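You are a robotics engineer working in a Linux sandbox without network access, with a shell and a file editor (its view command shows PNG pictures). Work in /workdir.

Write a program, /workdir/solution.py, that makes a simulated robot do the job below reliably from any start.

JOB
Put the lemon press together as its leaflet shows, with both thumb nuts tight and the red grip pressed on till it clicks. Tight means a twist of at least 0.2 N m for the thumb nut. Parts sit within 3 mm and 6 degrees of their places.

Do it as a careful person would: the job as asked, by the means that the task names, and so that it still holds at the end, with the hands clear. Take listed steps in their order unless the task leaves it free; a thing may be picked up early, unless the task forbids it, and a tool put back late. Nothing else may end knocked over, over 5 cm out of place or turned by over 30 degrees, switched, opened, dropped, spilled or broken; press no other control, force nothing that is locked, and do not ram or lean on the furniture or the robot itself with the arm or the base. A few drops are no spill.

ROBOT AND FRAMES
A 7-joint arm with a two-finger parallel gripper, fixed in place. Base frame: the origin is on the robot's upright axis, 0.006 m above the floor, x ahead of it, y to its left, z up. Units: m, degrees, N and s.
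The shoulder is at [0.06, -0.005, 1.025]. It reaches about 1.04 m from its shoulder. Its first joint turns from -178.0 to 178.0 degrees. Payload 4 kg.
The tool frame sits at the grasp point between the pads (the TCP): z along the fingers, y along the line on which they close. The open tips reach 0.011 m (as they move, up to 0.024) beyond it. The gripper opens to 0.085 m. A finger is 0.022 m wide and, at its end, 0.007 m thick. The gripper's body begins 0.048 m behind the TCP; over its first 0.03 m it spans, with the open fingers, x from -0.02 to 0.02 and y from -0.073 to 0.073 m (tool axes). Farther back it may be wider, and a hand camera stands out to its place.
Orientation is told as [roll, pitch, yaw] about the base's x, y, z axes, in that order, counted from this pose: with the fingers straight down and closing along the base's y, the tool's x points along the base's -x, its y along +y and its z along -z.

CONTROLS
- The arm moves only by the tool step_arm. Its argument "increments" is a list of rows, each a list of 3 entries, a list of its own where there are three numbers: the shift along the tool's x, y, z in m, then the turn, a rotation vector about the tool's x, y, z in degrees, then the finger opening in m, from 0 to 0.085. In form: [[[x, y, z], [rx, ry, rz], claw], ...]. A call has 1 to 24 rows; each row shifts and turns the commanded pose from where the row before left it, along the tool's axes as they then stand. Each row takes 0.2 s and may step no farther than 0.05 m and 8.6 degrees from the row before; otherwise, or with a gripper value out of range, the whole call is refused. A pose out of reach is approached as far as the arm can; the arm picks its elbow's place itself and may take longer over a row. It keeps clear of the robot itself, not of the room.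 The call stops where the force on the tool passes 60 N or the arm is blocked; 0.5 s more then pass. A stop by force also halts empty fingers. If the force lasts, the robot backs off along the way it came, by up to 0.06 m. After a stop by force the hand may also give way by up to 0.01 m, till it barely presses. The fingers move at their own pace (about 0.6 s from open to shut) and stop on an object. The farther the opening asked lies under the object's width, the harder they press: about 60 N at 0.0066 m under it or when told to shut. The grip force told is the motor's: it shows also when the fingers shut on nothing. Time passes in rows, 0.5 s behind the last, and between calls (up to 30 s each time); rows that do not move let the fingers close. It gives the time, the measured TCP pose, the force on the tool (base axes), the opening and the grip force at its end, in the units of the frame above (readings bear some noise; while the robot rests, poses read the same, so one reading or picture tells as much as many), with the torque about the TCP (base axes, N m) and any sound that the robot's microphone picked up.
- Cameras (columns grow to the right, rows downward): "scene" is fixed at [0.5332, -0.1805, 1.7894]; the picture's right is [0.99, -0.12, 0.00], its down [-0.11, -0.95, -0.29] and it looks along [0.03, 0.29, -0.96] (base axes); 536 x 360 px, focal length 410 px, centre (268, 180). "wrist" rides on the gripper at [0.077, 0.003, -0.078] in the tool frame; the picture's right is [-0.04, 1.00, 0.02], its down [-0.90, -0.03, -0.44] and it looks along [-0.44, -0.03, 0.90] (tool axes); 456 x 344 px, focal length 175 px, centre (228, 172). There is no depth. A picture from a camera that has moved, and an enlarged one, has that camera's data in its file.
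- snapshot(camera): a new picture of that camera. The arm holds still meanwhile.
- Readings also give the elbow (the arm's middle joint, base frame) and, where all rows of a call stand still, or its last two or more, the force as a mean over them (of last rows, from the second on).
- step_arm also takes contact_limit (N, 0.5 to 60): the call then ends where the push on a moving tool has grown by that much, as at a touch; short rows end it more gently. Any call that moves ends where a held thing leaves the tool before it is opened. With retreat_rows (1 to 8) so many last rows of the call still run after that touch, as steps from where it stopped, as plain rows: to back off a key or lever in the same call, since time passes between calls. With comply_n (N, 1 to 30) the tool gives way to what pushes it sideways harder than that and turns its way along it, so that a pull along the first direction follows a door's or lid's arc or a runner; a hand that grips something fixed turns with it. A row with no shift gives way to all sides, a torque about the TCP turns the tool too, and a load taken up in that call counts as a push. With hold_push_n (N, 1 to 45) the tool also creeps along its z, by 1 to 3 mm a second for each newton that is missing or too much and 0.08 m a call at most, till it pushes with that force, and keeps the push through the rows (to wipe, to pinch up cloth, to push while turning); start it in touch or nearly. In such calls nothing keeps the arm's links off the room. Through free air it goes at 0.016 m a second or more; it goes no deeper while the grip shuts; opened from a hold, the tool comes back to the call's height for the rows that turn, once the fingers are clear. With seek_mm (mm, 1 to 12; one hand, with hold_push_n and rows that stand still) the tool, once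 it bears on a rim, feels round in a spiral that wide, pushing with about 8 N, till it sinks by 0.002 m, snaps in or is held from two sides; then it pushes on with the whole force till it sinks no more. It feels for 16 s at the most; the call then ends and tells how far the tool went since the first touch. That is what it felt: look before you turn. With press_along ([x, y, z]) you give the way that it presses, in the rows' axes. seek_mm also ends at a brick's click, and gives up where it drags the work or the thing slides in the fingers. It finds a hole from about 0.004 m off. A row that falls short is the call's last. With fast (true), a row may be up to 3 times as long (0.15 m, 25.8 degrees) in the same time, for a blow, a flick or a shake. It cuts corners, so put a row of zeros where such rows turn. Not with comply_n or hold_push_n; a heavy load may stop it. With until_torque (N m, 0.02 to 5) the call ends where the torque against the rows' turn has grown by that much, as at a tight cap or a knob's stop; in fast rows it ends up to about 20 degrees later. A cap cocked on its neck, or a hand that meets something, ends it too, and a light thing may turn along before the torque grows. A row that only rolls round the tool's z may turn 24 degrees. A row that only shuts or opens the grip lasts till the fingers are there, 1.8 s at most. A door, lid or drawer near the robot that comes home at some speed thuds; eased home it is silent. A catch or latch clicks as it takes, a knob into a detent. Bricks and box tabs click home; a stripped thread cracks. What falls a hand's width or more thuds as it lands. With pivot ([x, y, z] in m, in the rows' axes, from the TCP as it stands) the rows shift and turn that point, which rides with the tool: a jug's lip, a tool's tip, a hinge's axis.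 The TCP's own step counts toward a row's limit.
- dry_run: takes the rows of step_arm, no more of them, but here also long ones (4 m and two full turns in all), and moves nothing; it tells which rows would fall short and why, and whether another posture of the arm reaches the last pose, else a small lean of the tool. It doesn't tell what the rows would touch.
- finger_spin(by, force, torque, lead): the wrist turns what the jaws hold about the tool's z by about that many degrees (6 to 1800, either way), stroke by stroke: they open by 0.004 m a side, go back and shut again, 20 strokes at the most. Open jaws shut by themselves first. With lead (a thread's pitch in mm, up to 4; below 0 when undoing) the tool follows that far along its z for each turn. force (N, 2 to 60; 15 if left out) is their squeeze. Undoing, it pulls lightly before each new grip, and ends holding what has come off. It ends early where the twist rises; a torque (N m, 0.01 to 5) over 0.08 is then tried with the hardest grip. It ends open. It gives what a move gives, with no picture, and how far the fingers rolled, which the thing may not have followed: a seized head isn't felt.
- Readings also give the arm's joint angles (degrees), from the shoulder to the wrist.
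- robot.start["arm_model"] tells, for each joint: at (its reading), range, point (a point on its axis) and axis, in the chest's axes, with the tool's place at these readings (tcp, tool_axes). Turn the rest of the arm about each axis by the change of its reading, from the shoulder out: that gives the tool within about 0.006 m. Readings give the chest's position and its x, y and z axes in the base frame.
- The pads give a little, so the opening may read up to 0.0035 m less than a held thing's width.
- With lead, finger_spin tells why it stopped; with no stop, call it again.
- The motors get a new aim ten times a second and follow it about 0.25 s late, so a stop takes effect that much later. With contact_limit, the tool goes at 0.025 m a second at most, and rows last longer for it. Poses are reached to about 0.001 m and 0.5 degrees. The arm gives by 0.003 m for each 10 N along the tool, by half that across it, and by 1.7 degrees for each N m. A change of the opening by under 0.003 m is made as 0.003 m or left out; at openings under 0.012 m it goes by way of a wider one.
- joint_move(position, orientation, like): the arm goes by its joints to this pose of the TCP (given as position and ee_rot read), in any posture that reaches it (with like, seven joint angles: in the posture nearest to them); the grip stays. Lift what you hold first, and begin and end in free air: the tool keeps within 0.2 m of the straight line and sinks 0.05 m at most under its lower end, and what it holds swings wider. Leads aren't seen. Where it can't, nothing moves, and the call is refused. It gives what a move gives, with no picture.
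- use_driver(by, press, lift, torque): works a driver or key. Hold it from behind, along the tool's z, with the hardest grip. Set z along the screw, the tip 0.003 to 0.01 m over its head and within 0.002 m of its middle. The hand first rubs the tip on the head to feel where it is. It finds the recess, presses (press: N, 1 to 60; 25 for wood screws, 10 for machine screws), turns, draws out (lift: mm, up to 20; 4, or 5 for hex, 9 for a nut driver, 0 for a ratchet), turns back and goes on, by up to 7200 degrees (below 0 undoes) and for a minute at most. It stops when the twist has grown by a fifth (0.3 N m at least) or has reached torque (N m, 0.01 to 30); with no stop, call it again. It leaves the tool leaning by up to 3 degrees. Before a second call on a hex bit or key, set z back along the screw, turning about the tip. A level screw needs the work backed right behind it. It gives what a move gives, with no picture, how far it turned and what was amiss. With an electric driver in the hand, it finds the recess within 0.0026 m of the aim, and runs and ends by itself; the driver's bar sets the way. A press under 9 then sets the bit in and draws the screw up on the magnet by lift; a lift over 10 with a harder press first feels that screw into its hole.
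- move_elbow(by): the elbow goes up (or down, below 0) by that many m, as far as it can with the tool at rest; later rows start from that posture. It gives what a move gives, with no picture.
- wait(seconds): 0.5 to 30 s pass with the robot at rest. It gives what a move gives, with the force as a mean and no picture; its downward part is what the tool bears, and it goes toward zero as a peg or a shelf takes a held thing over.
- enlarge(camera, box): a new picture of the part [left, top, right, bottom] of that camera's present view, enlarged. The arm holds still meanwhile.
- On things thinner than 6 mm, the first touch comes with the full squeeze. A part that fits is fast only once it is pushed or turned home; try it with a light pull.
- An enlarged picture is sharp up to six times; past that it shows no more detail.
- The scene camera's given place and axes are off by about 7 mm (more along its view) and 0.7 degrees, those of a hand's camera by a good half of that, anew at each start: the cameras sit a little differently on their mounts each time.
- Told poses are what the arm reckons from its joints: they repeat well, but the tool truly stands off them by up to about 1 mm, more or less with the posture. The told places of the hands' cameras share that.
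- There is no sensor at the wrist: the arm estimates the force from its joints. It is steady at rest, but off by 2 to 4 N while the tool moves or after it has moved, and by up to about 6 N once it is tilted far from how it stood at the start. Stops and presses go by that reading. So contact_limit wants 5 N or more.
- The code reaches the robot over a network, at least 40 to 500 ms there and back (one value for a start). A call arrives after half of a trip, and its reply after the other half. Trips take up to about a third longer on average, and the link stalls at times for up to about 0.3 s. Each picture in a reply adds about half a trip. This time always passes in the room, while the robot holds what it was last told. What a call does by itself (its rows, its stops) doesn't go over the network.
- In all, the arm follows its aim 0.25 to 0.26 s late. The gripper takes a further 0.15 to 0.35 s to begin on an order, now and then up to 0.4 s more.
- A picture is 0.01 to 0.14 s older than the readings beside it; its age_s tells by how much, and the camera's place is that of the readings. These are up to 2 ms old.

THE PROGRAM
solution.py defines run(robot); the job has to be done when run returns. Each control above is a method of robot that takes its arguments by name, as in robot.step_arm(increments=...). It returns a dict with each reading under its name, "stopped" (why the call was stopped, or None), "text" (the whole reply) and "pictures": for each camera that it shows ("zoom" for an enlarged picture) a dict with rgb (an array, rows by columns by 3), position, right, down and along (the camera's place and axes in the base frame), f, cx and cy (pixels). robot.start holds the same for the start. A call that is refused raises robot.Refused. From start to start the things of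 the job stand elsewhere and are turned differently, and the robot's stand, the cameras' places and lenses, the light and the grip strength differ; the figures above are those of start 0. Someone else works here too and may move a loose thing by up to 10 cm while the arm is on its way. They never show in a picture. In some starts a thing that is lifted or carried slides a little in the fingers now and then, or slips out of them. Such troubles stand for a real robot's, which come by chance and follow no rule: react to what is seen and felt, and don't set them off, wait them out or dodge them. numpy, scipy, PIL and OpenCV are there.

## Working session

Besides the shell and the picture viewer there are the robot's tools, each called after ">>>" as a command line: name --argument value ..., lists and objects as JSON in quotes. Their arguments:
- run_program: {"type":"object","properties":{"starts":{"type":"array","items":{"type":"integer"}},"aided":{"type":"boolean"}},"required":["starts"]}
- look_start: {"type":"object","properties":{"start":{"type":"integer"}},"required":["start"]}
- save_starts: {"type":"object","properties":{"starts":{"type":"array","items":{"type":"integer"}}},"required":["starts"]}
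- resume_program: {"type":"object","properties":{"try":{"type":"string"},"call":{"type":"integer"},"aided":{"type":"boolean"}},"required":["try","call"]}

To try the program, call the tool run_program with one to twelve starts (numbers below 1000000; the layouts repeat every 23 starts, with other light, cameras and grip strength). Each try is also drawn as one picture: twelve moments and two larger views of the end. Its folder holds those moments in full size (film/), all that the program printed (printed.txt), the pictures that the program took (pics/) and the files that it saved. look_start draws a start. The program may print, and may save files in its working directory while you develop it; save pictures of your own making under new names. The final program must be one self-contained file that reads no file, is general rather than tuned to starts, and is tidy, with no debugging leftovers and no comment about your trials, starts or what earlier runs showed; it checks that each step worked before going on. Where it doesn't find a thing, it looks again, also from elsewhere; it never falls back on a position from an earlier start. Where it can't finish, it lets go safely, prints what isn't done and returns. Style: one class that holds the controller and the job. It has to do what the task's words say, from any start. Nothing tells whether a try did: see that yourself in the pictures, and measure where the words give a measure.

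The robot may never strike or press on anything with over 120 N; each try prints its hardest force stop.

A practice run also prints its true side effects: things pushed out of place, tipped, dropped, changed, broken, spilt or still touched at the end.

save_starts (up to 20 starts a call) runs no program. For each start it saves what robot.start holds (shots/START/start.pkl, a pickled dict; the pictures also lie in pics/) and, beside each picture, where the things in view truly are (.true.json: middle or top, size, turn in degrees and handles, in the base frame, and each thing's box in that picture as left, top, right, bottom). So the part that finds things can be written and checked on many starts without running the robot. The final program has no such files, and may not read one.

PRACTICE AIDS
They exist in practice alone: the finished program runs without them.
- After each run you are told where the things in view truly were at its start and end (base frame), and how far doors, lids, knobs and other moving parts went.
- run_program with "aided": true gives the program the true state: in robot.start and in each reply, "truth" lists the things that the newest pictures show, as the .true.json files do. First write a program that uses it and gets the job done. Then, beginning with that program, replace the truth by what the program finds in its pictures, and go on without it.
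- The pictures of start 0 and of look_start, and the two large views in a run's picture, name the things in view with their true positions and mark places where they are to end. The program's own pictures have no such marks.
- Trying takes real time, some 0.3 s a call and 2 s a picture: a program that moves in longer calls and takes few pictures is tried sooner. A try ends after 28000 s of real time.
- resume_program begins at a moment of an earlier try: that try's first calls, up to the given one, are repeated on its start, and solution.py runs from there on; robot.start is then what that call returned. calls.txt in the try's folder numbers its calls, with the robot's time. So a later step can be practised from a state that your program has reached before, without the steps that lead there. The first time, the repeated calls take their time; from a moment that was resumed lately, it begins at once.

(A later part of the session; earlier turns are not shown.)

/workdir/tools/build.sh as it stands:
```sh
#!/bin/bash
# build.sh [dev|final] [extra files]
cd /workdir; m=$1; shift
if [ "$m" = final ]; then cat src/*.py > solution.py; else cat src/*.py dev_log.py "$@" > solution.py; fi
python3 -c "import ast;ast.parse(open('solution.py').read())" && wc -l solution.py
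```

```bash
cd /workdir && cat src/60_work.py src/90_run.py
```

```text
    # ------------------------------------------------------------ planning

    def seat_of(self, step):
        offset = np.array([step.x, 0, step.foot]) * self.base.scale
        return self.base.pose @ frame(offset)

    def free_spot(self):
        """A level place in easy reach, as far as may be from all things."""
        places, edges = self.spots[:, :2], self.spots[:, 2]
        room = cKDTree(self.obstacles()[:, :2]).query(places)[0]
        reach = np.linalg.norm(places - SHOULDER[:2], axis=1)
        cost = (20 * np.maximum(edges - 0.3, 0) + 20 * np.exp(-room / 0.04)
                + 100 * np.maximum(abs(reach - 0.5) - 0.14, 0))
        return frame(np.r_[places[cost.argmin()], self.table])

    def lift_over(self, seat):
        """How far above a seat a part is when it is clear of the press."""
        skin = np.vstack([skin_of(thing) for thing in self.press()]) - seat[:3, 3]
        near = (apart(seat, self.base.pose) < 0.03) | (np.hypot(*skin.T[:2]) < 0.03)
        return skin[near, 2].max(initial=self.table + PEG - seat[2, 3]) + 0.01

    def placing(self, part, grasp, seat, points, tilts=(0,)):
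        """The cheapest way to bring a part so held to a seat: its cost, the
        part's pose in the seat's frame, and the height of its release."""
        period, lift = KINDS[part.name].period, self.lift_over(seat)
        openings = (width_of(part), min(width_of(part) + RELEASE, OPEN))
        best = (np.inf, None, 0)
        for tilt in tilts:
            axes = spin(grasp[:3, 1] * np.radians(tilt))
            tilted = resting(altered(part, pose=frame(axes=axes)), 0).pose
            for yaw in range(0, 360, 180 if period == 180 else 15):
                twist = frame(axes=turn("z", yaw)) @ (tilted if tilt else frame())
                pose = seat @ twist @ grasp
                if not (in_reach(pose) and in_reach(shifted(pose, UP * lift))):
                    continue
                for drop in HOLDS[part.name].drops:
                    cost = 1.5 * np.sqrt(drop) + 0.4 * abs(tilt)
                    if cost < best[0]:
                        cost += self.unease(shifted(pose, UP * drop * MM),
                                            openings, points)
                        if cost < best[0]:
                            best = (cost, twist, drop * MM)
        return best

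    def ways_to_take(self, part, pitches, points):
        """All grasps that the part's place allows."""
        width, skin = width_of(part), skin_of(part)
        floor = min(skin[:, 2].min(), self.table + BOARD + 2 * MM) + 1.5 * MM
        poses = [part.pose]
        if part.name in REVERSIBLE and lean(part.pose) > 60:
            poses.append(swung(part, spin(np.pi * part.pose[:3, 0])).pose)
        for pose, pitch in itertools.product(poses, pitches):
            # A bar is taken by the facets of its boss.
            headings = (np.arange(5.6, 360, 11.25) if KINDS[part.name].period == 180
                        else np.arange(0, 360, 15) + bearing(pose[2].round(3)))
            for heading in headings:
                tool = pose @ grasp_of(part, heading, pitch)
                sunk = max(floor - lowest(tool, finger_boxes(width)), 0)
                tool = shifted(tool, UP * sunk)
                if (sunk > 9 * MM or not in_reach(tool)
                        or not in_reach(shifted(tool, UP * 0.05))):
                    continue
                for slack, price in ((16 * MM, 0), (8 * MM, 3)):
                    opening = min(width + slack, OPEN)
                    cost = price + self.unease(tool, (width, opening), points)
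                    hand = np.vstack([BODY_BOXES, finger_boxes(opening)])
                    if cost == np.inf or clearances(tool, hand, skin).min() < 2.5 * MM:
                        continue
                    yield SimpleNamespace(
                        part=part, pose=pose, grasp=inverse(pose) @ tool,
                        pitch=pitch, opening=opening,
                        cost=(cost + 0.5 * sunk / MM + 20 * abs(tool[2, 1])
                              + 0.005 * angle_between(tool, self.aim)))
                    if cost < 3:
                        break

    def best_way(self, parts, seat, pitches, aside):
        """The grasp that best suits both a part's place and a seat, or None."""
        best, least = None, np.inf
        for part in parts:
            points, tried = self.obstacles(but=part), set()
            ways = self.ways_to_take(part, pitches, points)
            tilts = resting_tilts(part) if aside else (0,)
            for way in sorted(ways, key=lambda way: way.cost):
                fresh = way.pitch not in tried or KINDS[part.name].period == 180
                if fresh and way.cost < least:
                    tried.add(way.pitch)
                    way.cost += self.placing(part, way.grasp, seat, points, tilts)[0]
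                    if way.cost < least:
                        best, least = altered(way, aside=aside), way.cost
        return best

    def choose(self, parts, step):
        """How to take one of the parts: for its seat if that can be done, else
        to stand it up nearer, or else to take away what is in its way."""
        ready = [part for part in parts if part.name == step.name
                 and (lean(part.pose) < 8 or part.name in REVERSIBLE)]
        direct = self.best_way(ready, self.seat_of(step), HOLDS[step.name].pitches,
                               False)
        if direct and (direct.cost < 17 or direct.part.aside or self.balked):
            return direct
        spot, pitches = self.free_spot(), range(-180, 180, 10)
        way = self.best_way(parts, spot, pitches, True)
        if direct and not (way and way.cost + 10 < direct.cost):
            return direct
        near = [other for other in self.loose
                if any(apart(other.pose, part.pose) < 0.11 for part in parts)]
        way = way or self.best_way(near, spot, pitches, True)
        require(way, "the hand can't get at it")
        return way

    # -------------------------------------------------------------- taking

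    def confirm_loose(self, part, found):
        """Takes over a loose part's new fit, or counts the part as strayed."""
        if found.support < SEEN:
            self.loose = [other for other in self.loose if other is not part]
            self.strayed = part
            self.misses.append(part)
            raise RuntimeError("it is not where it was seen")
        part.pose = found.pose

    def inspect(self, way):
        """Measures a loose part from close by."""
        views = []
        for side in (-1, 1):
            pose = way.pose @ way.grasp @ frame((0, side * 0.04, 0))
            self.travel(self.clear(shifted(pose, UP * 0.08)))
            views.append(self.view(skin_of(way.part)))
        fits = [measure(guess, views, self.neighbours(way.part))
                for guess in rocked(way.part)]
        self.confirm_loose(way.part, max(fits, key=lambda found: found.support))

    def sight_loose(self, part):
        freedom = leeway(1.5, 0.7, 0, 2 * bool(KINDS[part.name].period))
        self.confirm_loose(part, fit(part, [self.view(skin_of(part))], freedom,
                                     3 * MM, self.neighbours(part)))

    def take(self, way):
        part = way.part
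        part.pose, self.claw = way.pose, way.opening
        rise = (skin_of(part)[:, 2].max() + 0.012
                - lowest(part.pose @ way.grasp, finger_boxes(self.claw)))
        self.travel(shifted(part.pose @ way.grasp, UP * rise))
        self.sight_loose(part)
        pose = part.pose @ way.grasp
        self.settle(shifted(pose, UP * rise), 0.8 * MM)
        down = self.descend(self.tool[2, 3] - pose[2, 3], 4 * MM, 7) < 3 * MM
        if down:
            self.sight_loose(part)
            self.set_claw(width_of(part) - HOLDS[part.name].squeeze)
        if not (down and self.gripping
                and abs(self.opening + MM - width_of(part)) < 3.5 * MM):
            self.set_claw(way.opening)
            self.balked.append(pose)
            raise RuntimeError("the fingers did not get round it")
        self.loose = [other for other in self.loose if other is not part]
        self.held = altered(part, pose=inverse(self.tool) @ part.pose,
                            aside=way.aside, tilts=resting_tilts(part))
        self.held.pose[1, 3] -= to_world(self.held, UP * HOLDS[part.name].height)[1]
        self.sounds = ""
        self.move(shifted(self.aim, UP * 0.04), 0.01)
        self.sight_held()

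    def fetch(self, step):
        way = self.choose(self.locate(step.name), step)
        self.claw = way.opening
        self.inspect(way)
        self.take(self.choose([way.part], step))

    def sight_held(self):
        """Measures how the part sits in the fingers, where it may have slid."""
        part, = self.in_hand()
        period, skin = KINDS[part.name].period, skin_of(part)
        views = [altered(self.view(np.vstack([skin, skin - UP * 6 * MM])), load=[])]
        pinch = to_world(part, UP * HOLDS[part.name].height)
        freedom = leeway(1, 0.5, 0.6, 3 * bool(period),
                         pivot=pinch - part.pose[:3, 3])
        found = fit(part, views, freedom, 3 * MM)
        axis = UP if period else self.tool[:3, 1]
        angles = (0, -20, 20) if period == 60 else (0, -7, 7)
        guesses = [altered(guess, pose=shifted(guess.pose, -UP * slide * MM))
                   for guess in [swung(part, spin(axis * np.radians(angle)), pinch)
                                 for angle in angles]
                   for slide in (-3, 0, 4, 8, 12)]
        slid = best_fit(guesses, views, 3 * freedom)
        if slid.support > found.support + 0.1:
            found = slid
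        if found.support < SEEN:
            self.held.aside = True
            raise RuntimeError("it sits askew in the fingers")
        self.held.pose = inverse(self.tool) @ found.pose

    # ------------------------------------------------------------- placing

    def tool_for(self, pose, above=0.0):
        """The tool's pose that brings the held part to, or above, this pose."""
        return shifted(pose, UP * above) @ inverse(self.held.pose)

    def foot(self):
        return self.in_hand()[0].pose[2, 3]

    def release(self):
        """Opens the fingers and draws them off the part."""
        part, = self.in_hand()
        self.held = None
        self.set_claw(width_of(part) + RELEASE)
        self.move(shifted(self.aim, UP * 0.03), 0.008)
        return part

    def set_aside(self):
        """Sets the held part down on a free spot of the table."""
        spot = self.free_spot()
        near = np.linalg.norm(self.spots[:, :2] - spot[:2, 3], axis=1) < 0.025
        self.spots[near, 2] += 0.5
        cost, twist, _ = self.placing(self.held, inverse(self.held.pose), spot,
                                      self.obstacles(), self.held.tilts)
        require(cost < np.inf, "there is no room to set it down")
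        self.travel(self.tool_for(spot @ twist, PEG))
        short = self.descend(PEG + 6 * MM, 2 * MM, 6)
        require(short > 2 * MM, "nothing bears it")
        self.loose.append(self.release())

    def vantage(self, hover, side, marks):
        """A pose to one side of hover from which the marks show well."""
        def merit(pose):
            seen = in_sight(self.view_from(pose), marks)
            return seen.mean() - 2 * np.linalg.norm((pose - hover)[:3, 3])

        ahead = turn("z", posture(hover)[1])
        return max((self.clear(shifted(hover, ahead @ [-back, side * 0.045, 0]))
                    for back in (0, 0.03, 0.06, 0.09, 0.12, 0.16)), key=merit)

    def guides_of(self, step):
        """What guides a step's part, each with the points to be looked at."""
        guides = [thing for thing in self.press() if thing.name in step.guides] or [
            altered(self.base, solid=ROD_TIP,
                    pose=self.base.pose @ frame((x * self.base.scale, 0, 0)))
            for x in ([step.x] if step.x else [-ROD_X * MM, ROD_X * MM])]
        for guide in guides:
            skin = guide.solid.skin[:, :3]
            skin = skin[np.hypot(*skin.T[:2]) < 0.04]
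            yield guide, to_world(guide, skin[skin[:, 2] > skin[:, 2].max() - 0.025])

    def sight_seat(self, step, hover):
        """Measures the press from two sides; gives the seat's pose."""
        whole, close = [], []
        marks = [points for _, points in self.guides_of(step)]
        for side in (-1, 1):
            self.travel(self.vantage(hover, side, np.vstack(marks)))
            whole.append(self.view(skin_of(self.base)))
            close += [self.view(points) for points in marks]
        base = fit(self.base, whole + close, leeway(2, 0.5, 0, 2), 4 * MM,
                   self.seated)
        self.confirm_press(base)
        self.shift_press(base.pose)
        places = []
        for guide, _ in self.guides_of(step):
            others = [thing for thing in self.seated if thing is not guide]
            found = fit(guide, close, leeway(1.5, 0.7), 3 * MM, others)
            places.append((found if found.support > 0.8 * SEEN else guide).pose[:3, 3])
        seat = self.seat_of(step)
        seat[:2, 3] = np.mean(places, 0)[:2]
        if KINDS[step.name].period == 180:
            seat[:3, :3] = turn("z", bearing(places[1] - places[0]))
        return seat

    def insert(self, step, seat, drop):
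        """Lowers the held part into its seat, feeling round where it is stopped."""
        entry, caught, home = to_world(
            self.base, np.outer([step.entry, step.caught, step.foot], UP))[:, 2]
        end = home + (drop or -1.5 * MM)
        require(self.descend(self.foot() - entry - 6 * MM, 5 * MM, 9) < 3 * MM,
                "something is in the way to its seat")
        for miss, offset in enumerate(FEELING):
            if miss:
                self.move(shifted(self.aim, UP * 5 * MM), 3 * MM)
            if self.foot() > entry:
                self.sight_held()
            above = self.tool_for(shifted(seat, offset), self.foot() - home)
            self.settle(above, 0.45 * MM if self.foot() > entry else 3 * MM)
            first = max(min(self.foot(), entry) - 0.012, end)
            if self.descend(self.foot() - first, 1.5 * MM, 7) < 1.5 * MM:
                self.descend(self.foot() - end - 0.012, 5 * MM, 12)
                self.descend(self.foot() - end, 1.5 * MM, 8)
            if self.foot() < caught:
                return
        raise RuntimeError("it does not go into its seat")

    def put(self, step):
        seat = self.seat_of(step)
        lift = self.lift_over(seat)
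        cost, twist, drop = self.placing(self.held, inverse(self.held.pose), seat,
                                         self.obstacles())
        if cost == np.inf:
            self.held.aside = True
            raise RuntimeError("so held, it can't be brought to its seat")
        seat = self.sight_seat(step, self.tool_for(seat @ twist, lift)) @ twist
        self.sight_held()
        self.travel(self.tool_for(seat, lift))
        self.confirm_press(fit(self.base, [self.view(skin_of(self.base))],
                               leeway(1.5, 0.5, 0, 1), 3 * MM, self.seated))
        self.insert(step, seat, drop)
        if step.name == "thumb nut":
            self.screw_down(seat)
        else:
            self.strayed = self.release()

    def check_seat(self, step):
        """Counts the part that was let go over its seat as seated, if it is."""
        part, seat = self.strayed, self.seat_of(step)
        yaw = bearing(part.pose[:, 0]) - bearing(seat[:, 0])
        yaw *= KINDS[part.name].period != 180
        home = altered(part, pose=seat @ frame(axes=turn("z", yaw)))
        hover, views = self.clear(self.aim), []
        for side in (-1, 1):
            self.travel(self.vantage(hover, side, skin_of(home)))
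            views.append(self.view(skin_of(home)))
        found = measure(home, views, self.press())
        elsewhere = measure(part, views, self.press())
        if elsewhere.support > found.support + 0.05:
            found = elsewhere
        if found.support < SEEN:
            self.locate(part.name)
            raise RuntimeError("it is not in its seat")
        self.strayed = None
        if (np.linalg.norm(middle_of(found) - middle_of(home)) > 3 * MM
                or lean(found.pose) > 5):
            self.loose.append(found)
            raise RuntimeError("it does not sit right")
        self.seated.append(found)

    # ----------------------------------------------------------- fastening

    def spin_nut(self, by):
        """Turns the nut between the fingers; tells whether it came up tight."""
        self.read(self.robot.finger_spin(by=by, force=20, torque=NUT_TORQUE,
                                         lead=np.copysign(THREAD_LEAD, by)))
        self.aim, self.claw = self.tool, self.opening
        return "torque asked for" in (self.reply["stopped"] or "")

    def screw_down(self, seat):
        """Runs the held nut down its rod until it is tight on the crossbar."""
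        nut = self.strayed = self.in_hand()[0]
        self.held = None
        tight = int(self.spin_nut(240))
        for _ in range(10):
            self.set_claw(width_of(nut) + 0.012)
            nut = best_fit(yawed(nut), [self.view(skin_of(nut))],
                           leeway(0.5, 3, 0, 8), 5 * MM)
            require(nut.support > SEEN, "it came off its rod")
            self.strayed = nut
            if tight == 2:
                self.move(shifted(self.aim, UP * 0.03), 0.01)
                return
            grasp = grasp_of(nut, posture(self.aim)[1], 0)
            self.settle(frame(nut.pose[:3, 3]) @ grasp, 0.7 * MM)
            if tight and nut.pose[2, 3] > seat[2, 3] + 2.5 * MM:
                self.spin_nut(-360)
                tight = 0
            elif self.spin_nut(30 if tight else 1800):
                tight += 1
            else:
                tight = 0
        raise TimeoutError("a thumb nut does not come tight")

    def press_home(self, grip):
        """Pushes on the seated grip with the shut fingers until it clicks."""
        top = to_world(grip, UP * KINDS[grip.name].height)
        above = frame(top + UP * (tip_reach(0) + 0.012),
                      hand_axes(posture(self.aim)[1]))
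        for force in (25, 45, 50):
            if "snap" in self.sounds or "click" in self.sounds:
                return
            self.travel(above)
            self.set_claw(0)
            self.settle(above, 0.8 * MM)
            self.descend(0.018, 1.5 * MM, 6)
            self.follow([self.aim] * 12, hold_push_n=force)
            self.move(shifted(above, UP * 0.02), 0.008)
            self.aim = self.tool
        if not ("snap" in self.sounds or "click" in self.sounds):
            raise TimeoutError("the grip does not click")

    # ------------------------------------------------------- the whole job

    def advance(self, step):
        """Does the next thing that a step needs; tells whether it is done."""
        if len(self.seated) > STEPS.index(step):
            if step.name == "palm grip":
                self.press_home(self.seated[-1])
            return True
        if self.held and self.held.aside:
            self.set_aside()
        elif self.held:
            self.put(step)
        elif (self.strayed and self.strayed.name == step.name
              and apart(self.strayed.pose, self.seat_of(step)) < 0.02):
            self.check_seat(step)
        else:
            self.fetch(step)
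        return False

    def carry_out(self, step):
        self.balked = []
        for _ in range(MOST_ACTIONS):
            try:
                if self.advance(step):
                    return
            except (RuntimeError, self.robot.Refused) as setback:
                print(f"{step.name}: {setback}")
                if not self.held:
                    self.rise()
        raise TimeoutError(f"the {step.name} could not be fitted")

    def withdraw(self):
        """Sets down what the hand still holds and takes it clear of the press."""
        for _ in range(3):
            with contextlib.suppress(RuntimeError, self.robot.Refused):
                if self.held:
                    self.set_aside()
                self.rise()
                self.claw = OPEN
                self.travel(self.clear(polar_pose(
                    bearing(wrist_of(self.aim)), 0.4, WORK_HEIGHTS[1] + 0.1, 0, 0)))
                return

    def work(self):
        steps = list(STEPS)
        try:
            self.survey()
            while steps:
                self.carry_out(steps[0])
                steps.pop(0)
            print("The lemon press is assembled.")
        except (RuntimeError, TimeoutError, self.robot.Refused) as reason:
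            print(f"Stopped, as {reason}. Not done:",
                  ", ".join(step.name for step in steps))
        self.withdraw()


def run(robot):
    LemonPressJob(robot).work()
```

```bash
cd /workdir && cat dev_log.py tools/L.sh tools/ed.py tools/v.py tools/moves.py; cat src/30_hand.py
```

```text
import pickle, time, sys, traceback
np.set_printoptions(suppress=True,linewidth=200,precision=2)
LOG=[]; TRUTH={}; LF=open('log.txt','w'); T0=time.time(); CUR=[None]
def log(*a):
    print(*[round(float(x),3) if isinstance(x,(float,np.floating)) else x for x in a],file=LF,flush=True)
def vs_truth(b):
    ts=TRUTH.get(b.name.replace('base','lemon press base'))
    if not (ts and b.solid is KINDS[b.name].solid): return ''
    c=middle_of(b); t=min(ts,key=lambda t:np.linalg.norm(c-t['centre'])); return f"vs truth {((c-t['centre'])/MM).round(1)} tilt {t['tilt']}"
def spy_fit(name):
    inner=globals()[name]
    def outer(a,*args,**k):
        f=sys._getframe(1); top='self' in f.f_locals; f=f.f_back if f.f_code.co_name[0]=='<' else f
        if top and name=='best_fit': a=list(a)
        b=inner(a,*args,**k)
        if top:
            if name=='best_fit': a=a[len(a)>3]
            R=CUR[0].tool[:3,:3] if f.f_code.co_name=='sight_held' else np.eye(3)
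            log(f"  {f.f_code.co_name}.{name} {a.name if a.solid is KINDS[a.name].solid else 'rod'} p{len(LOG)-1} d={((b.pose-a.pose)[:3,3]@R/MM).round(1)} r={np.degrees(rotvec(b.pose[:3,:3]@a.pose[:3,:3].T)@R).round(1)} lean {lean(b.pose):.0f} sup {b.support:.2f} weak {b.weakest:.2f} ev {b.evidence:.0f}",vs_truth(b))
        return b
    globals()[name]=outer
for _n in ('fit','best_fit','measure'): spy_fit(_n)
class Spy:
    def __init__(s,robot):
        s.robot=robot; s.start=robot.start; s.Refused=robot.Refused; s.n=0; s.note(robot.start)
    def note(s,r):
        if r.get('truth'):
            d={}
            for t in r['truth']: d.setdefault(t['name'],[]).append(t)
            for n,ts in d.items():
                old=TRUTH.get(n,[])
                if len(ts)==1 and len(old)==2:
                    ts=ts+[max(old,key=lambda o:np.linalg.norm(np.subtract(o['centre'],ts[0]['centre'])))]
                TRUTH[n]=ts
    def __getattr__(s,name):
        def call(**k):
            s.n+=1; r=getattr(s.robot,name)(**k); s.note(r)
            if 'position' in r:
                f=sys._getframe(1); st=[]; j=CUR[0]; aim=f.f_locals['way'][-1] if f.f_code.co_name=='follow' else j.aim
                while f and f.f_code.co_name!='run': st.append(f.f_code.co_name); f=f.f_back
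                ex={a:b for a,b in r.items() if a in ('stopped','heard','fingers rolled','strokes') and b}
                e=inverse(aim)@frame(r['position'],Rotation.from_euler('xyz',r['ee_rot'],degrees=True).as_matrix()@DOWN)
                log(f"#{s.n} t{r['time']:.0f} {'<'.join([x for x in st if x not in ('follow','move','outer')][:2])} n{len(k.get('increments',[]))} {(np.array(r['position'])/MM).round(1)} e{(aim[:3,:3]@e[:3,3]/MM).round(1)} {np.degrees(np.linalg.norm(rotvec(e[:3,:3]))):.1f} F{np.round(r['contact_force']).astype(int)} o{r['opening']/MM:.1f} g{r['grasp_force']:.0f}",ex or '')
            return r
        return call
def wrap_method(name,before=None,after=None):
    inner=getattr(LemonPressJob,name)
    def outer(self,*a,**k):
        if before: before(self,*a)
        try: r=inner(self,*a,**k)
        except Exception as e:
            if name=='advance': log('!!!!!',a[0].name,repr(e))
            raise
        if after: after(self,r,*a)
        return r
    setattr(LemonPressJob,name,outer)
S_=lambda ts:[(t.name,t.pose.copy(),t.scale) for t in ts if t]
def _after_picture(self,p,*a):
    f=sys._getframe(2)
    while f.f_code.co_name in ('view','<listcomp>','outer'): f=f.f_back
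    q=dict(p,rgb=cv2.imencode('.png',np.ascontiguousarray(p['rgb'],np.uint8))[1],tag=f'{getattr(self,"tag","")} {f.f_code.co_name}'.strip(),n=self.robot.n,mount=self.mount.copy(),truth=dict(TRUTH),held=S_(self.in_hand()),press=S_(self.press()),loose=S_(self.loose)); del q['load']; LOG.append(q)
STATES={}
def _before_advance(self,st):
    if getattr(self,'st',None) is not st: self.st=st; self.tag=st.name.split()[-1]; log('=====',st.name,'cpu',int(time.process_time()))
    STATES[self.robot.n]=dict(aim=self.aim,claw=self.claw,mount=self.mount,table=self.table,spots=self.spots.copy(),lens=dict(self.lens,rgb=None),press=S_(self.press()),loose=S_(self.loose),held=S_([self.held]),aside=self.held and self.held.aside,strayed=S_([self.strayed]),leaflet=self.leaflet and (self.leaflet.pose,self.leaflet.solid.skin),step=STEPS.index(st))
wrap_method('picture',after=_after_picture)
wrap_method('advance',before=_before_advance)
wrap_method('choose',after=lambda s,w,*a: log('  plan',w.part.name,'cost',w.cost,'pitch',w.pitch,'open',w.opening,'aside',w.aside,'lean',lean(w.pose),'r',apart(w.pose,frame(SHOULDER))))
wrap_method('take_stock',after=lambda s,r,*a: [log('  stock',t.name,(middle_of(t)/MM).round(),'lean %.0f merit %.2f'%(lean(t.pose),getattr(t,'merit',-1)),vs_truth(t)) for t in s.loose]+[log('  MISSING',n) for n in KINDS if s.missing(n)])
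wrap_method('insert',before=lambda s,st,seat,drop: log('  insert drop',drop),after=lambda s,r,st,*a: log('  foot',(s.foot()-s.base.pose[2,3])/s.base.scale/MM,'of',st.foot/MM))
def main(j): j.work()
def run(robot):
    spy=Spy(robot)
    if RESUME: spy.start=dict(spy.start,pictures=robot.snapshot(camera='wrist')['pictures'])
    j=CUR[0]=LemonPressJob(spy)
    try: main(j)
    except Exception: log(traceback.format_exc()); print(traceback.format_exc()[-500:])
    log('real',time.time()-T0,'cpu',time.process_time())
    pickle.dump(LOG,open('log.pkl','wb')); pickle.dump(STATES,open('states.pkl','wb'))
RESUME=None
#!/bin/bash
sed -E "s/\"joints allow a turn about the tool's z of\": \[[^]]*\],? ?//; s/'mean force': \[[^]]*\],? ?//; s/\{\}//; s/  +/ /g; s/\[ /[/g; s/, 'stopped in row [0-9]+': \"[^\"]*\"//; s/the force on the tool changed by as much[^\"]*/touch/" "$1/log.txt"
def sub(f,a,b,n=1):
    f='/workdir/'+f if '/' in f or f.startswith('dev') else [x for x in __import__('glob').glob('/workdir/src/'+f+'*')][0]
    s=open(f).read(); assert s.count(a)>=1,(f,a); assert n==0 or s.count(a)==1,('many',f,a); open(f,'w').write(s.replace(a,b))
def cut(f,a,b,new):
    f=[x for x in __import__('glob').glob('/workdir/src/'+f+'*')][0]
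    s=open(f).read(); i=s.index(a); j=s.index(b,i+1) if b else len(s); open(f,'w').write(s[:i]+new+s[j:])
exec(open('/workdir/tools/common.py').read())
# v.py run cols scale [-n] idx|a:b ...
L=loadlog(sys.argv[1]); cols=int(sys.argv[2]); sc=float(sys.argv[3]); idx=[]
for a in sys.argv[4:]:
    if a.isdigit(): idx.append(int(a))
    elif ':' in a: idx+=range(*map(int,a.split(':')))
ims=[]
for i in idx:
    v=logview(L[i]); T=[] if '-n' in sys.argv else v.held+(v.press+v.loose if '-a' in sys.argv else [])
    ims.append(label(draw(T,v,sc),'%d %s'%(i,L[i]['tag'])))
mosaic(ims,cols)
exec(open('/workdir/tools/common.py').read())
for run in sys.argv[1:]:
    L=loadlog(run); last={}; rel=None
    for i,p in enumerate(L):
        for n,ts in p['truth'].items():
            if n in last and len(ts)==len(last[n]) and n.split()[-1] not in p['tag'].split()[:1]*bool(p['held'] or L[i-1]['held']):
                for t in ts:
                    d=min((np.subtract(t['centre'],o['centre']) for o in last[n]),key=np.linalg.norm)
                    if np.linalg.norm(d)>.0045: print(run,'pic',i,'call',p['n'],p['tag'],'|',n,'moved',(d/MM).round(),'to',t['centre'],'tilt',t.get('tilt'))
            last[n]=ts
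        if p['held'] and p['held'][0][0] in p['truth']:
            n=p['held'][0][0]; t=min(p['truth'][n],key=lambda t:np.linalg.norm(t['centre']-p['tool'][:3,3]))
            r=np.r_[apply(inverse(p['tool']),t['centre'])/MM,wrap(t['yaw']-bearing(p['tool'][:,1]),180),t['tilt']]
            if rel is not None and (abs(r-rel)>1.9).any(): print(run,'pic',i,'call',p['n'],p['tag'],'| slid',(r-rel).round(1))
            rel=r
        else: rel=None
# -------------------------------------------------------------------- hand

def tip_reach(opening):
    """How far the finger tips stand beyond the TCP."""
    return np.sqrt(0.05715 ** 2 - (opening / 2 - 0.0052) ** 2) - 0.0323


def finger_boxes(opening):
    """Low and high corners of boxes round the fingers, in the tool frame."""
    gap, tip = opening / 2 / MM, tip_reach(opening) / MM
    boxes = np.array([
        [[-11, gap, tip - 38], [11, gap + 7.5, tip]],
        [[-11, gap + 6, tip - 45], [11, gap + 15, tip - 14]],
        [[-19, gap + 6, tip - 75], [19, gap + 32, tip - 38]]])
    mirrored = np.sort(boxes * [1, -1, 1], axis=1)
    return np.vstack([boxes, mirrored]) * MM


OPEN = 0.085
RELEASE = 5 * MM    # by this much the fingers open beyond a part to let it go
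DOWN = np.diag([-1.0, 1.0, -1.0])
SHOULDER = np.array([0.06, -0.005, 1.025])
UPPER_ARM, FOREARM, WRIST_BACK = 0.4208, 0.3144, 0.3095
WRIST_RANGE = (0.245, 0.729)
BODY_BOXES = MM * np.array([
    [[-20, -62, -95], [20, 62, -48]],       # knuckles
    [[-38, -26, -145], [38, 26, -80]],      # round housing, as a cross
    [[-26, -38, -145], [26, 38, -80]],
    [[-62, -19, -130], [-30, 19, -88]],     # plug
    [[30, -8, -110], [75, 8, -82]],         # camera bracket
    [[62, -19, -110], [104, 19, -70]],      # camera
    [[35, -48, -185], [74, 48, -140]],      # the arm's own sensor head
    [[-42, -42, -270], [42, 42, -140]],     # wrist
    [[-60, -60, -360], [60, 60, -260]]])
FOREARM_BOX = MM * np.array([[[-50, -50, -50], [50, 50, 250]]])


def hand_axes(heading, pitch=0.0):
    """Tool axes with the camera toward heading; pitch swings it over the TCP."""
    return turn("z", heading + 180) @ DOWN @ turn("y", pitch)


def wrist_of(pose):
    """Place of the wrist's centre, from the shoulder."""
    return pose[:3, 3] - WRIST_BACK * pose[:3, 2] - SHOULDER


def posture(pose):
    """A tool pose's slant as a rotation vector, and its camera's heading.

    The heading lies within half a turn of the arm's own, as the last joint does.
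    """
    slant = swing(-UP, pose[:3, 2])
    arm = bearing(wrist_of(pose))
    return slant, arm + wrap(bearing(spin(-slant) @ pose[:3, 0]) - arm)


def between(start, goal, pace=0.045):
    """Poses on the way to goal, each at most one row from the last."""
    (slant, heading), (end_slant, end_heading) = posture(start), posture(goal)
    way = goal[:3, 3] - start[:3, 3]
    degrees = (abs(end_heading - heading)
               + np.degrees(np.linalg.norm(end_slant - slant)))
    count = int(max(np.linalg.norm(way) / pace, degrees / 8.4)) + 1
    return [frame(start[:3, 3] + share * way,
                  spin(slant + share * (end_slant - slant))
                  @ hand_axes(heading + share * (end_heading - heading)))
            for share in np.arange(1, count + 1) / count]


def thinned(poses):
    """The poses after the first, without those that one row can pass over."""
    kept = [poses[0]]
    for pose, after in zip(poses[1:], poses[2:]):
        here, row = inverse(kept[-1]) @ pose, inverse(kept[-1]) @ after
        if (np.linalg.norm(row[:3, 3]) > 0.042
                or angle_between(kept[-1], after) > 8.5
                or np.linalg.norm(np.cross(here[:3, 3], unit(row[:3, 3]))) > MM):
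            kept.append(pose)
    return kept[1:] + poses[-1:]


def forearm_of(pose):
    """The way that the forearm points, with the elbow up."""
    wrist = wrist_of(pose)
    span = np.linalg.norm(wrist)
    cos = (span ** 2 + FOREARM ** 2 - UPPER_ARM ** 2) / (2 * span * FOREARM)
    under = unit(wrist * wrist[2] / span ** 2 - UP)
    return wrist / span * cos + under * np.sqrt(max(1 - cos ** 2, 0))


def in_reach(pose):
    wrist = wrist_of(pose)
    return (WRIST_RANGE[0] < np.linalg.norm(wrist) < WRIST_RANGE[1]
            and pose[2, 2] < -0.15 and forearm_of(pose) @ pose[:3, 2] > -0.38
            and abs(posture(pose)[1] - bearing(wrist)) < 160)


def within_reach(pose):
    """The pose, shifted level by as much as brings it within the arm's reach."""
    wrist = wrist_of(pose)
    limits = np.sqrt(np.maximum(np.square(WRIST_RANGE) - wrist[2] ** 2, 0.04))
    out = np.linalg.norm(wrist[:2])
    return shifted(pose, unit(wrist * LEVEL) * (np.clip(out, *limits) - out))


def shadow(pose, boxes, points, margin):
    """How far near points lie outside each face of the space above each box.

    Gives that for the upright faces and the lower ones, and the latter's slopes.
    """
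    sides = np.cross(pose[:3, :3].T, UP)
    sides = unit(sides[np.linalg.norm(sides, axis=1) > 0.01])
    under = -pose[:3, :3].T * np.copysign(1, pose[2, :3, None])
    normals = np.vstack([sides, -sides, under])
    faces = (boxes[..., None] * (normals @ pose[:3, :3]).T).max(1).sum(1)
    depth = normals @ points.T - normals @ pose[:3, 3:]
    near = (depth[:-3] < faces.max(0)[:-3, None] + margin).all(0)
    outside = np.subtract(depth.compress(near, 1)[:, None], faces.T[..., None],
                          order="C", dtype=np.float32)
    return outside[:-3].max(0), outside[-3:], abs(under[:, 2, None, None]) + 1e-9


def clearances(pose, boxes, points, most=0.03):
    """The room that each box has from the points on its way down to a pose."""
    points = points[points[:, 2] > lowest(pose, boxes) - most]
    aside, below, _ = shadow(pose, boxes, points, most)
    return np.maximum(aside, below.max(0)).min(1, initial=most)


def headroom(pose, boxes, points, margin):
    """How far the boxes must rise to pass over the points by the margin."""
    points = points[points[:, 2] > lowest(pose, boxes) - margin]
    aside, below, slope = shadow(pose, boxes, points, margin)
    return ((margin - below) / slope).min(0)[aside < margin].max(initial=0)


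def lowest(pose, boxes):
    return pose[2, 3] + (boxes * pose[2, :3]).min(1).sum(1).min()


def grasp_of(part, heading, pitch):
    """The tool's pose in the frame of a part that it holds."""
    how = HOLDS[part.name]
    axes = hand_axes(heading, pitch)
    ahead = [8 * MM * np.sin(np.radians(-pitch)) * (how.bite < 7 * MM), 0,
             tip_reach(how.width * part.scale) - how.bite]
    return frame(UP * how.height * part.scale - axes @ ahead, axes)


def polar_pose(azimuth, radius, height, heading, pitch):
    place = SHOULDER * LEVEL + turn("z", azimuth) @ [radius, 0, height]
    return frame(place, hand_axes(azimuth + heading, pitch))
```

```bash
cd /workdir && cat src/20_vision.py src/24_search.py
```

```text
# ---------------------------------------------------------------- pictures

def project(view, points):
    """Pixel places and depths of points of the base frame."""
    local = (points - view.eye) @ view.axes.T
    depth = np.maximum(local[..., 2:], 1e-3)
    return view.f * local[..., :2] / depth + view.centre, depth[..., 0]


def ray_of(view, pixels):
    flat = (pixels - view.centre) / view.f
    return unit(np.c_[flat, np.ones(len(flat))] @ view.axes)


def in_picture(view, pixels, border=2):
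    size = np.array(view.rgb.shape[1::-1])
    return ((pixels > border) & (pixels < size - 1 - border)).all(-1)


def sample(image, pixels):
    """Values of an image at a two-dimensional array of pixel places."""
    return cv2.remap(image, pixels.astype(np.float32), None, cv2.INTER_LINEAR)


def make_view(picture, mount):
    """A picture with its camera's data, corrected by the error of the mount.

    Its contrast holds the products xx, xy and yy of the colour gradient, in
    units of the picture's own grain.
    """
    axes = np.array([picture["right"], picture["down"], picture["along"]])
    rgb = np.ascontiguousarray(picture["rgb"], np.uint8)
    tone = cv2.GaussianBlur(rgb.astype(np.float32), (0, 0), 0.8)
    light = 32 * (cv2.GaussianBlur(tone, (0, 0), 6) + 30)
    dx, dy = (cv2.Scharr(tone, -1, *way) / light for way in ((1, 0), (0, 1)))
    contrast = np.dstack([(a * b).sum(2)
                          for a, b in ((dx, dx), (dx, dy), (dy, dy))])
    grain = np.percentile((contrast[..., 0] + contrast[..., 2])[::3, ::3], 35)
    return SimpleNamespace(
        rgb=rgb, white=np.percentile(tone[::4, ::4].max(2), 90) + 1,
        contrast=contrast / np.float32(max(grain, 1e-5)),
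        eye=picture["position"] + mount[3:] @ axes,
        axes=spin(mount[:3]) @ axes, f=picture["f"],
        centre=np.array([picture["cx"], picture["cy"]]) - 0.5,
        tool=picture["tool"], opening=picture["opening"], load=picture["load"])


def in_sight(view, points, others=()):
    """Which points are in the picture, and not behind the hand or others."""
    seen = in_picture(view, project(view, points)[0])
    to_tool = inverse(view.tool)
    start, eye = apply(to_tool, points)[:, None], apply(to_tool, view.eye)
    boxes = np.vstack([finger_boxes(view.opening), BODY_BOXES[:2]])
    near, far = ((boxes[:, side] + grow - start) / (eye - start + 1e-12)
                 for side, grow in ((0, -0.6 * MM), (1, 0.6 * MM)))
    enter, leave = np.minimum(near, far).max(2), np.maximum(near, far).min(2)
    seen &= ~((enter < leave) & (leave > 0)).any(1)
    lifted = points + unit(view.eye - points) * 1.5 * MM
    for other in [*others, *view.load]:
        if seen.any():
            seen[seen] = ~other.solid.hides(to_local(other, lifted[seen]),
                                            to_local(other, view.eye))
    return seen


def edge_matches(thing, view, reach, others):
    """The model's visible edge points and the picture's edges near each."""
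    points, along, weight = edges_seen(thing.solid, to_local(thing, view.eye))
    points, along = to_world(thing, points), along @ thing.pose[:3, :3].T
    seen = in_sight(view, points, others)
    if seen.sum() < 8:
        return None
    points, along, weight = points[seen], along[seen], weight[seen]
    pixels, depth = project(view, points)
    size = depth / view.f
    ahead = (project(view, points + along * 0.1 * MM)[0] - pixels) / (0.1 * MM)
    weight = weight * np.clip(np.linalg.norm(ahead, axis=1) * size, 0.05, 1)
    ahead = unit(ahead)
    normal = ahead[:, ::-1] * [1, -1]
    span = int(np.clip(reach / np.median(size), 4, 60))
    steps = np.arange(-span - 1, span + 2)
    places = pixels[:, None] + steps[:, None] * normal[:, None]
    xx, xy, yy = np.mean([sample(view.contrast, places + d * ahead[:, None])
                          for d in (-1.5, 0, 1.5)], axis=0).transpose(2, 0, 1)
    nx, ny = normal.T[:, :, None]
    across = np.maximum(nx * nx * xx + 2 * nx * ny * xy + ny * ny * yy, 0)
    quality = across / (across + 8) * (across / (xx + yy + 1e-6)) ** 6
    slope = np.sqrt(across)
    left, middle, right = slope[:, :-2], slope[:, 1:-1], slope[:, 2:]
    strongest = cv2.dilate(middle, np.ones((1, 7), np.uint8)) + 1e-6
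    quality = (quality[:, 1:-1] * (middle >= left) * (middle > right)
               * np.minimum(1, 2.5 * middle / strongest) ** 2)
    offset = steps[1:-1] + np.clip(
        0.5 * (left - right) / (left - 2 * middle + right - 1e-9), -0.5, 0.5)
    best = np.argsort(-quality, axis=1)[:, :8]
    plane = np.c_[normal, -(normal * (pixels - view.centre)).sum(1) / view.f]
    gradient = plane @ view.axes
    arm = points - thing.pose[:3, 3]
    return SimpleNamespace(
        offset=np.take_along_axis(offset, best, 1) * size[:, None],
        quality=np.take_along_axis(quality, best, 1), size=size, weight=weight,
        pixels=pixels, normal=normal,
        jacobian=np.c_[gradient, np.cross(arm, gradient),
                       (arm * gradient).sum(1)])


def fit(thing, views, freedom, reach=4 * MM, others=()):
    """The thing moved so that its edges lie on those of the pictures.

    Each row of freedom is one likely error of the given pose: a shift, a turn
    about the thing's origin and a change of size. The result's support is the
    share of its visible edges that the pictures show, weakest that share in
    the worst direction, and evidence their amount.
    """
    thing = altered(thing, support=0.0, weakest=0.0, evidence=0.0)
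    outline = skin_of(thing)[::7]
    views = [v for v in views if in_picture(v, project(v, outline)[0]).any()]
    gone = np.zeros(len(freedom))
    for blur in (reach / 2, reach / 4, reach / 10, 0):
        found = [edge_matches(thing, view, 2.5 * blur + 0.8 * MM, others)
                 for view in views]
        found = [match for match in found if match]
        if not found:
            return thing
        offset, quality, size, weight, jacobian = (
            np.concatenate([getattr(match, name) for match in found])
            for name in ("offset", "quality", "size", "weight", "jacobian"))
        jacobian = jacobian @ freedom.T
        sharp = np.hypot(0.6 * size, thing.rough)
        step = np.zeros(len(freedom))
        for shrink in np.linspace(1, 0.5, 7):
            sigma = np.hypot(sharp, blur * shrink)
            miss = (offset - (jacobian @ step)[:, None]) / sigma[:, None]
            vote = quality * np.exp(-0.5 * miss ** 2)
            total = vote.sum(1) + 1e-9
            aim = (vote * offset).sum(1) / total
            trust = 0.1 * weight * total / (total + 0.25) / sigma ** 2
            stiffness = (jacobian.T * trust) @ jacobian + np.eye(len(step))
            step = np.linalg.solve(stiffness, jacobian.T @ (trust * aim) - gone)
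        gone += step
        change = step @ freedom
        thing.pose = frame(thing.pose[:3, 3] + change[:3],
                           spin(change[3:6]) @ thing.pose[:3, :3])
        thing.scale *= 1 + change[6]
    thing.evidence = weight @ vote.max(1)
    thing.support = thing.evidence / weight.sum()
    ways = np.concatenate([match.jacobian[:, :3] for match in found])
    shown, expected = ((ways.T * weight * share) @ ways + least * np.eye(3)
                       for share, least in ((vote.max(1), 0.1), (1, 0.2)))
    thing.weakest = eigvalsh(shown, expected)[0]
    return thing


def leeway(shift, rise, tilt=0.0, yaw=0.0, size=0.0, pivot=(0, 0, 0)):
    """Freedom for a fit: mm sideways and up, degrees about a pivot, size."""
    spread = np.r_[np.array([shift, shift, rise]) * MM,
                   np.radians([tilt, tilt, yaw]), size]
    freedom = np.diag(spread)[spread > 0]
    freedom[:, :3] += np.cross(pivot, freedom[:, 3:6])
    return freedom


# ------------------------------------------------------------------ search

WAYS = 8    # directions that edges are sorted into


def level_edges(view, slack):
    """Per pixel, how strong an edge lies near it in each level direction, and
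    how much that pixel counts."""
    xx, xy, yy = view.contrast.transpose(2, 0, 1)
    power = np.hypot(xx - yy, 2 * xy)
    angle = 0.5 * np.arctan2(2 * xy, xx - yy)
    pixels = np.dstack(np.meshgrid(*map(np.arange, power.shape[::-1])))
    normal = np.dstack([np.cos(angle), np.sin(angle)])
    plane = np.dstack([normal, -(normal * (pixels - view.centre)).sum(2) / view.f])
    plane = plane @ view.axes
    off = (np.arctan2(plane[..., 1:2], plane[..., :1])
           - np.arange(WAYS) * np.pi / WAYS).astype(np.float32)
    ridge = power / (cv2.dilate(power, np.ones((5, 5), np.uint8)) + 1e-6)
    strength = power / (power + 25) * np.minimum(1, 1.6 * ridge)
    size = 2 * int(slack * view.f / 0.4 + 0.5) + 1
    edges = cv2.dilate(strength[..., None] * np.cos(off) ** 8,
                       cv2.getStructuringElement(cv2.MORPH_ELLIPSE, (size, size)))
    edges = cv2.GaussianBlur(edges, (0, 0), 0.3 * size)
    edges -= 0.5 * np.roll(edges, WAYS // 2, 2)
    coarse = pixels[4::8, 4::8]
    rays = ray_of(view, coarse.reshape(-1, 2))
    counts = in_sight(view, view.eye + 0.4 * rays) * np.maximum(-rays[:, 2], 0) ** 3
    counts = cv2.resize(counts.reshape(coarse.shape[:2]).astype(np.float32),
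                        power.shape[::-1])[..., None]
    return np.dstack([edges * counts, counts])


def edge_space(views, centre, half, cell):
    """A square of the table, seen from above in level slices.

    An edge that truly lies at a slice's height shows there in all the views.
    """
    corner, size = centre[:2] - half, int(2 * half / cell)
    maps = [level_edges(view, 0.6 * cell) for view in views]

    @functools.lru_cache(None)
    def layer(index):
        total = np.zeros((size, size, WAYS + 1), np.float32)
        for view, edges in zip(views, maps):
            lens = np.c_[view.f * np.eye(3, 2), np.r_[view.centre, 1]]
            origin = np.r_[corner, 2 * cell * index] - view.eye
            total += cv2.warpPerspective(
                edges, lens @ view.axes @ np.c_[cell * np.eye(3, 2), origin],
                (size, size), flags=cv2.INTER_NEAREST | cv2.WARP_INVERSE_MAP)
        share = 100 * total[..., :WAYS] / (total[..., WAYS:] + 0.4)
        return share.transpose(2, 0, 1).astype(np.int8, order="C")

    return SimpleNamespace(views=views, corner=corner, size=size, cell=cell,
                           layer=layer)


def match_everywhere(space, thing):
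    """How well the thing's top view fits at each place of the space."""
    points, along, weight = edges_seen(thing.solid, to_local(thing, 3 * UP))
    points, along = to_world(thing, points), along @ thing.pose[:3, :3].T
    weight = weight * (along[:, :2] ** 2).sum(1) ** 2
    chosen = np.searchsorted(np.cumsum(weight) / weight.sum(),
                             (np.arange(64) + 0.5) / 64)
    ways = np.round(np.arctan2(along[:, 0], -along[:, 1]) / np.pi * WAYS) % WAYS
    cells = np.c_[np.round(points / space.cell / [1, 1, 2]), ways].astype(int)
    pad, size = abs(cells[:, :2]).max(), space.size
    total = np.zeros((size + 2 * pad,) * 2, np.int16)
    for x, y, level, way in cells[chosen]:
        total[pad - y:, pad - x:][:size, :size] += space.layer(level)[way]
    return total[pad:-pad, pad:-pad] / np.float32(6400)


def resting(thing, floor):
    sunk = floor - skin_of(thing)[:, 2].min()
    return altered(thing, pose=shifted(thing.pose, UP * sunk))


def proposals(space, name, scale, floors, tilts):
    """The likeliest places and attitudes of a kind of thing, the best first."""
    model = make_thing(name, frame(), scale)
    attitudes = []
    for floor, tilt in itertools.product(floors, tilts):
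        yaws = (range(0, 180, 3) if KINDS[name].period == 180
                else range(0, 360, 10) if tilt % 180 else [0])
        attitudes += [resting(swung(model, turn("z", yaw) @ turn("y", tilt)), floor)
                      for yaw in yaws]
    best = np.zeros((space.size,) * 2, np.float32)
    which = np.zeros(best.shape, int)
    for index, thing in enumerate(attitudes):
        score = match_everywhere(space, thing)
        which[score > best] = index
        best = np.maximum(best, score)
    for _ in range(60):
        _, score, _, spot = cv2.minMaxLoc(best)
        thing = attitudes[which[spot[::-1]]]
        place = np.r_[space.corner + np.array(spot) * space.cell, 0]
        yield altered(thing, pose=shifted(thing.pose, place), score=score)
        cv2.circle(best, spot, int(0.012 / space.cell), 0, -1)


def off_colour(thing, views):
    """How far the thing's colour in the views lies outside that of its kind."""
    points = skin_of(thing)
    normals = thing.solid.skin[:, 3:] @ thing.pose[:3, :3].T
    tones = [np.zeros((1, 3))]
    for view in views:
        seen = (unit(view.eye - points) * normals).sum(1) > 0.4
        seen[seen] = in_sight(view, points[seen], [thing])
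        if seen.any():
            pixels = project(view, points[seen])[0]
            tones.append(sample(view.rgb, pixels[None])[0] / view.white)
    tone = np.median(np.vstack(tones), axis=0)
    hue, saturation, value = colorsys.rgb_to_hsv(*tone)
    usual, spread, palest, deepest, lightest = COLOURS[KINDS[thing.name].colour]
    return (max(abs(wrap(360 * hue - usual)) - spread, 0) / 100
            + max(palest - saturation, saturation - deepest, value - lightest, 0))


def overlap(a, b):
    """Whether two finds take up the same room."""
    def mostly_within(inner, outer):
        skin = skin_of(outer).astype(np.float32)
        hull = cv2.convexHull(skin[:, :2].copy())
        inside = [cv2.pointPolygonTest(hull, (x, y), False) > 0
                  and skin[:, 2].min() - 0.01 < z < skin[:, 2].max() + 0.01
                  for x, y, z in skin_of(inner)[::5]]
        return np.mean(inside) > 0.35

    return (np.linalg.norm(middle_of(a) - middle_of(b)) < 0.2
            and (mostly_within(a, b) or mostly_within(b, a)))


def best_fit(guesses, views, freedom, reach=4 * MM, others=()):
    return max((fit(guess, views, freedom, reach, others) for guess in guesses),
               key=lambda found: found.support)


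def yawed(thing):
    """Guesses that cover the ways in which a lobed thing may be turned."""
    return [altered(thing, pose=thing.pose @ frame(axes=turn("z", yaw)))
            for yaw in ((0, -20, 20) if KINDS[thing.name].period == 60 else (0,))]


def rocked(thing):
    """Guesses that cover the ways in which a rounded thing may stand."""
    tilts = KINDS[thing.name].tilts[1:]
    upright = swung(thing, spin(swing(thing.pose[:3, 2], UP)))
    return [thing] + [upright] * len(tilts) + [
        swung(upright, turn("z", yaw) @ turn("y", tilt))
        for tilt in tilts for yaw in range(0, 360, 45)]


def measure(thing, views, others=()):
    """A thing fitted to the views: upright, unless it plainly leans."""
    pivot = middle_of(thing) - thing.pose[:3, 3]
    leaning = best_fit(yawed(thing), views, leeway(3, 4, 10, 10, pivot=pivot),
                       5 * MM, others)
    if lean(leaning.pose) > 20:
        return leaning
    upright = fit(swung(leaning, spin(swing(leaning.pose[:3, 2], UP))), views,
                  leeway(3, 3, 0, 5 * bool(KINDS[thing.name].period)),
                  4 * MM, others)
    plain = (lean(leaning.pose) > KINDS[thing.name].least_lean
             and leaning.support > upright.support + 0.04)
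    return leaning if plain else upright


def find_base(space, scale, floors):
    """The base that fits the views best, with its size."""
    guesses = itertools.islice(proposals(space, "base", scale, floors, [0]), 5)
    base = best_fit([altered(guess, rough=0.5 * MM) for guess in guesses],
                    space.views, leeway(4, 6, 0, 4, 0.03), 8 * MM)
    return fit(make_thing("base", base.pose, base.scale), space.views,
               leeway(2, 2, 0, 2, 0.02))


def candidates(space, name, scale, floors, tilts, known, count=6):
    """Proposals that are not among the known things, each fitted and judged."""
    fresh = (thing for thing in proposals(space, name, scale, floors, tilts)
             if not any(overlap(thing, other) for other in known))
    found = []
    for guess in itertools.islice(fresh, count):
        thing = measure(altered(guess, rough=0.6 * MM), space.views)
        sunk = min(floors) - skin_of(thing)[:, 2].min()
        thing.merit = ((thing.support + 2 * thing.weakest) / 3
                       * min(1, thing.evidence / 25)
                       - off_colour(thing, space.views)
                       - 20 * max(sunk - 4 * MM, -sunk - PEG, 0))
        found.append(altered(thing, rough=guess.rough))
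    return found


def spots_amid(space, things, table):
    """Places of the table amid the things: x, y and how strong the strongest
    edge near each is, be it of a board, a peg or a part."""
    levels = np.round((table + np.linspace(0, PEG, 4)) / space.cell / 2)
    edges = np.max([space.layer(int(level)) for level in levels], (0, 1))
    size = int(0.05 / space.cell)
    edges = cv2.dilate(edges.astype(np.float32) / 100,
                       cv2.getStructuringElement(cv2.MORPH_ELLIPSE, (size, size)))
    cells = [(thing.pose[:2, 3] - space.corner) / space.cell for thing in things]
    amid = cv2.fillConvexPoly(np.zeros(edges.shape, np.uint8),
                              cv2.convexHull(np.int32(cells)), 1)
    rows, columns = 5 * np.array(np.nonzero(amid[::5, ::5]))
    return np.c_[space.corner + np.c_[columns, rows] * space.cell,
                 edges[rows, columns]]
```

```bash
cd /workdir && tools/build.sh dev
```

```text
1975 solution.py
```

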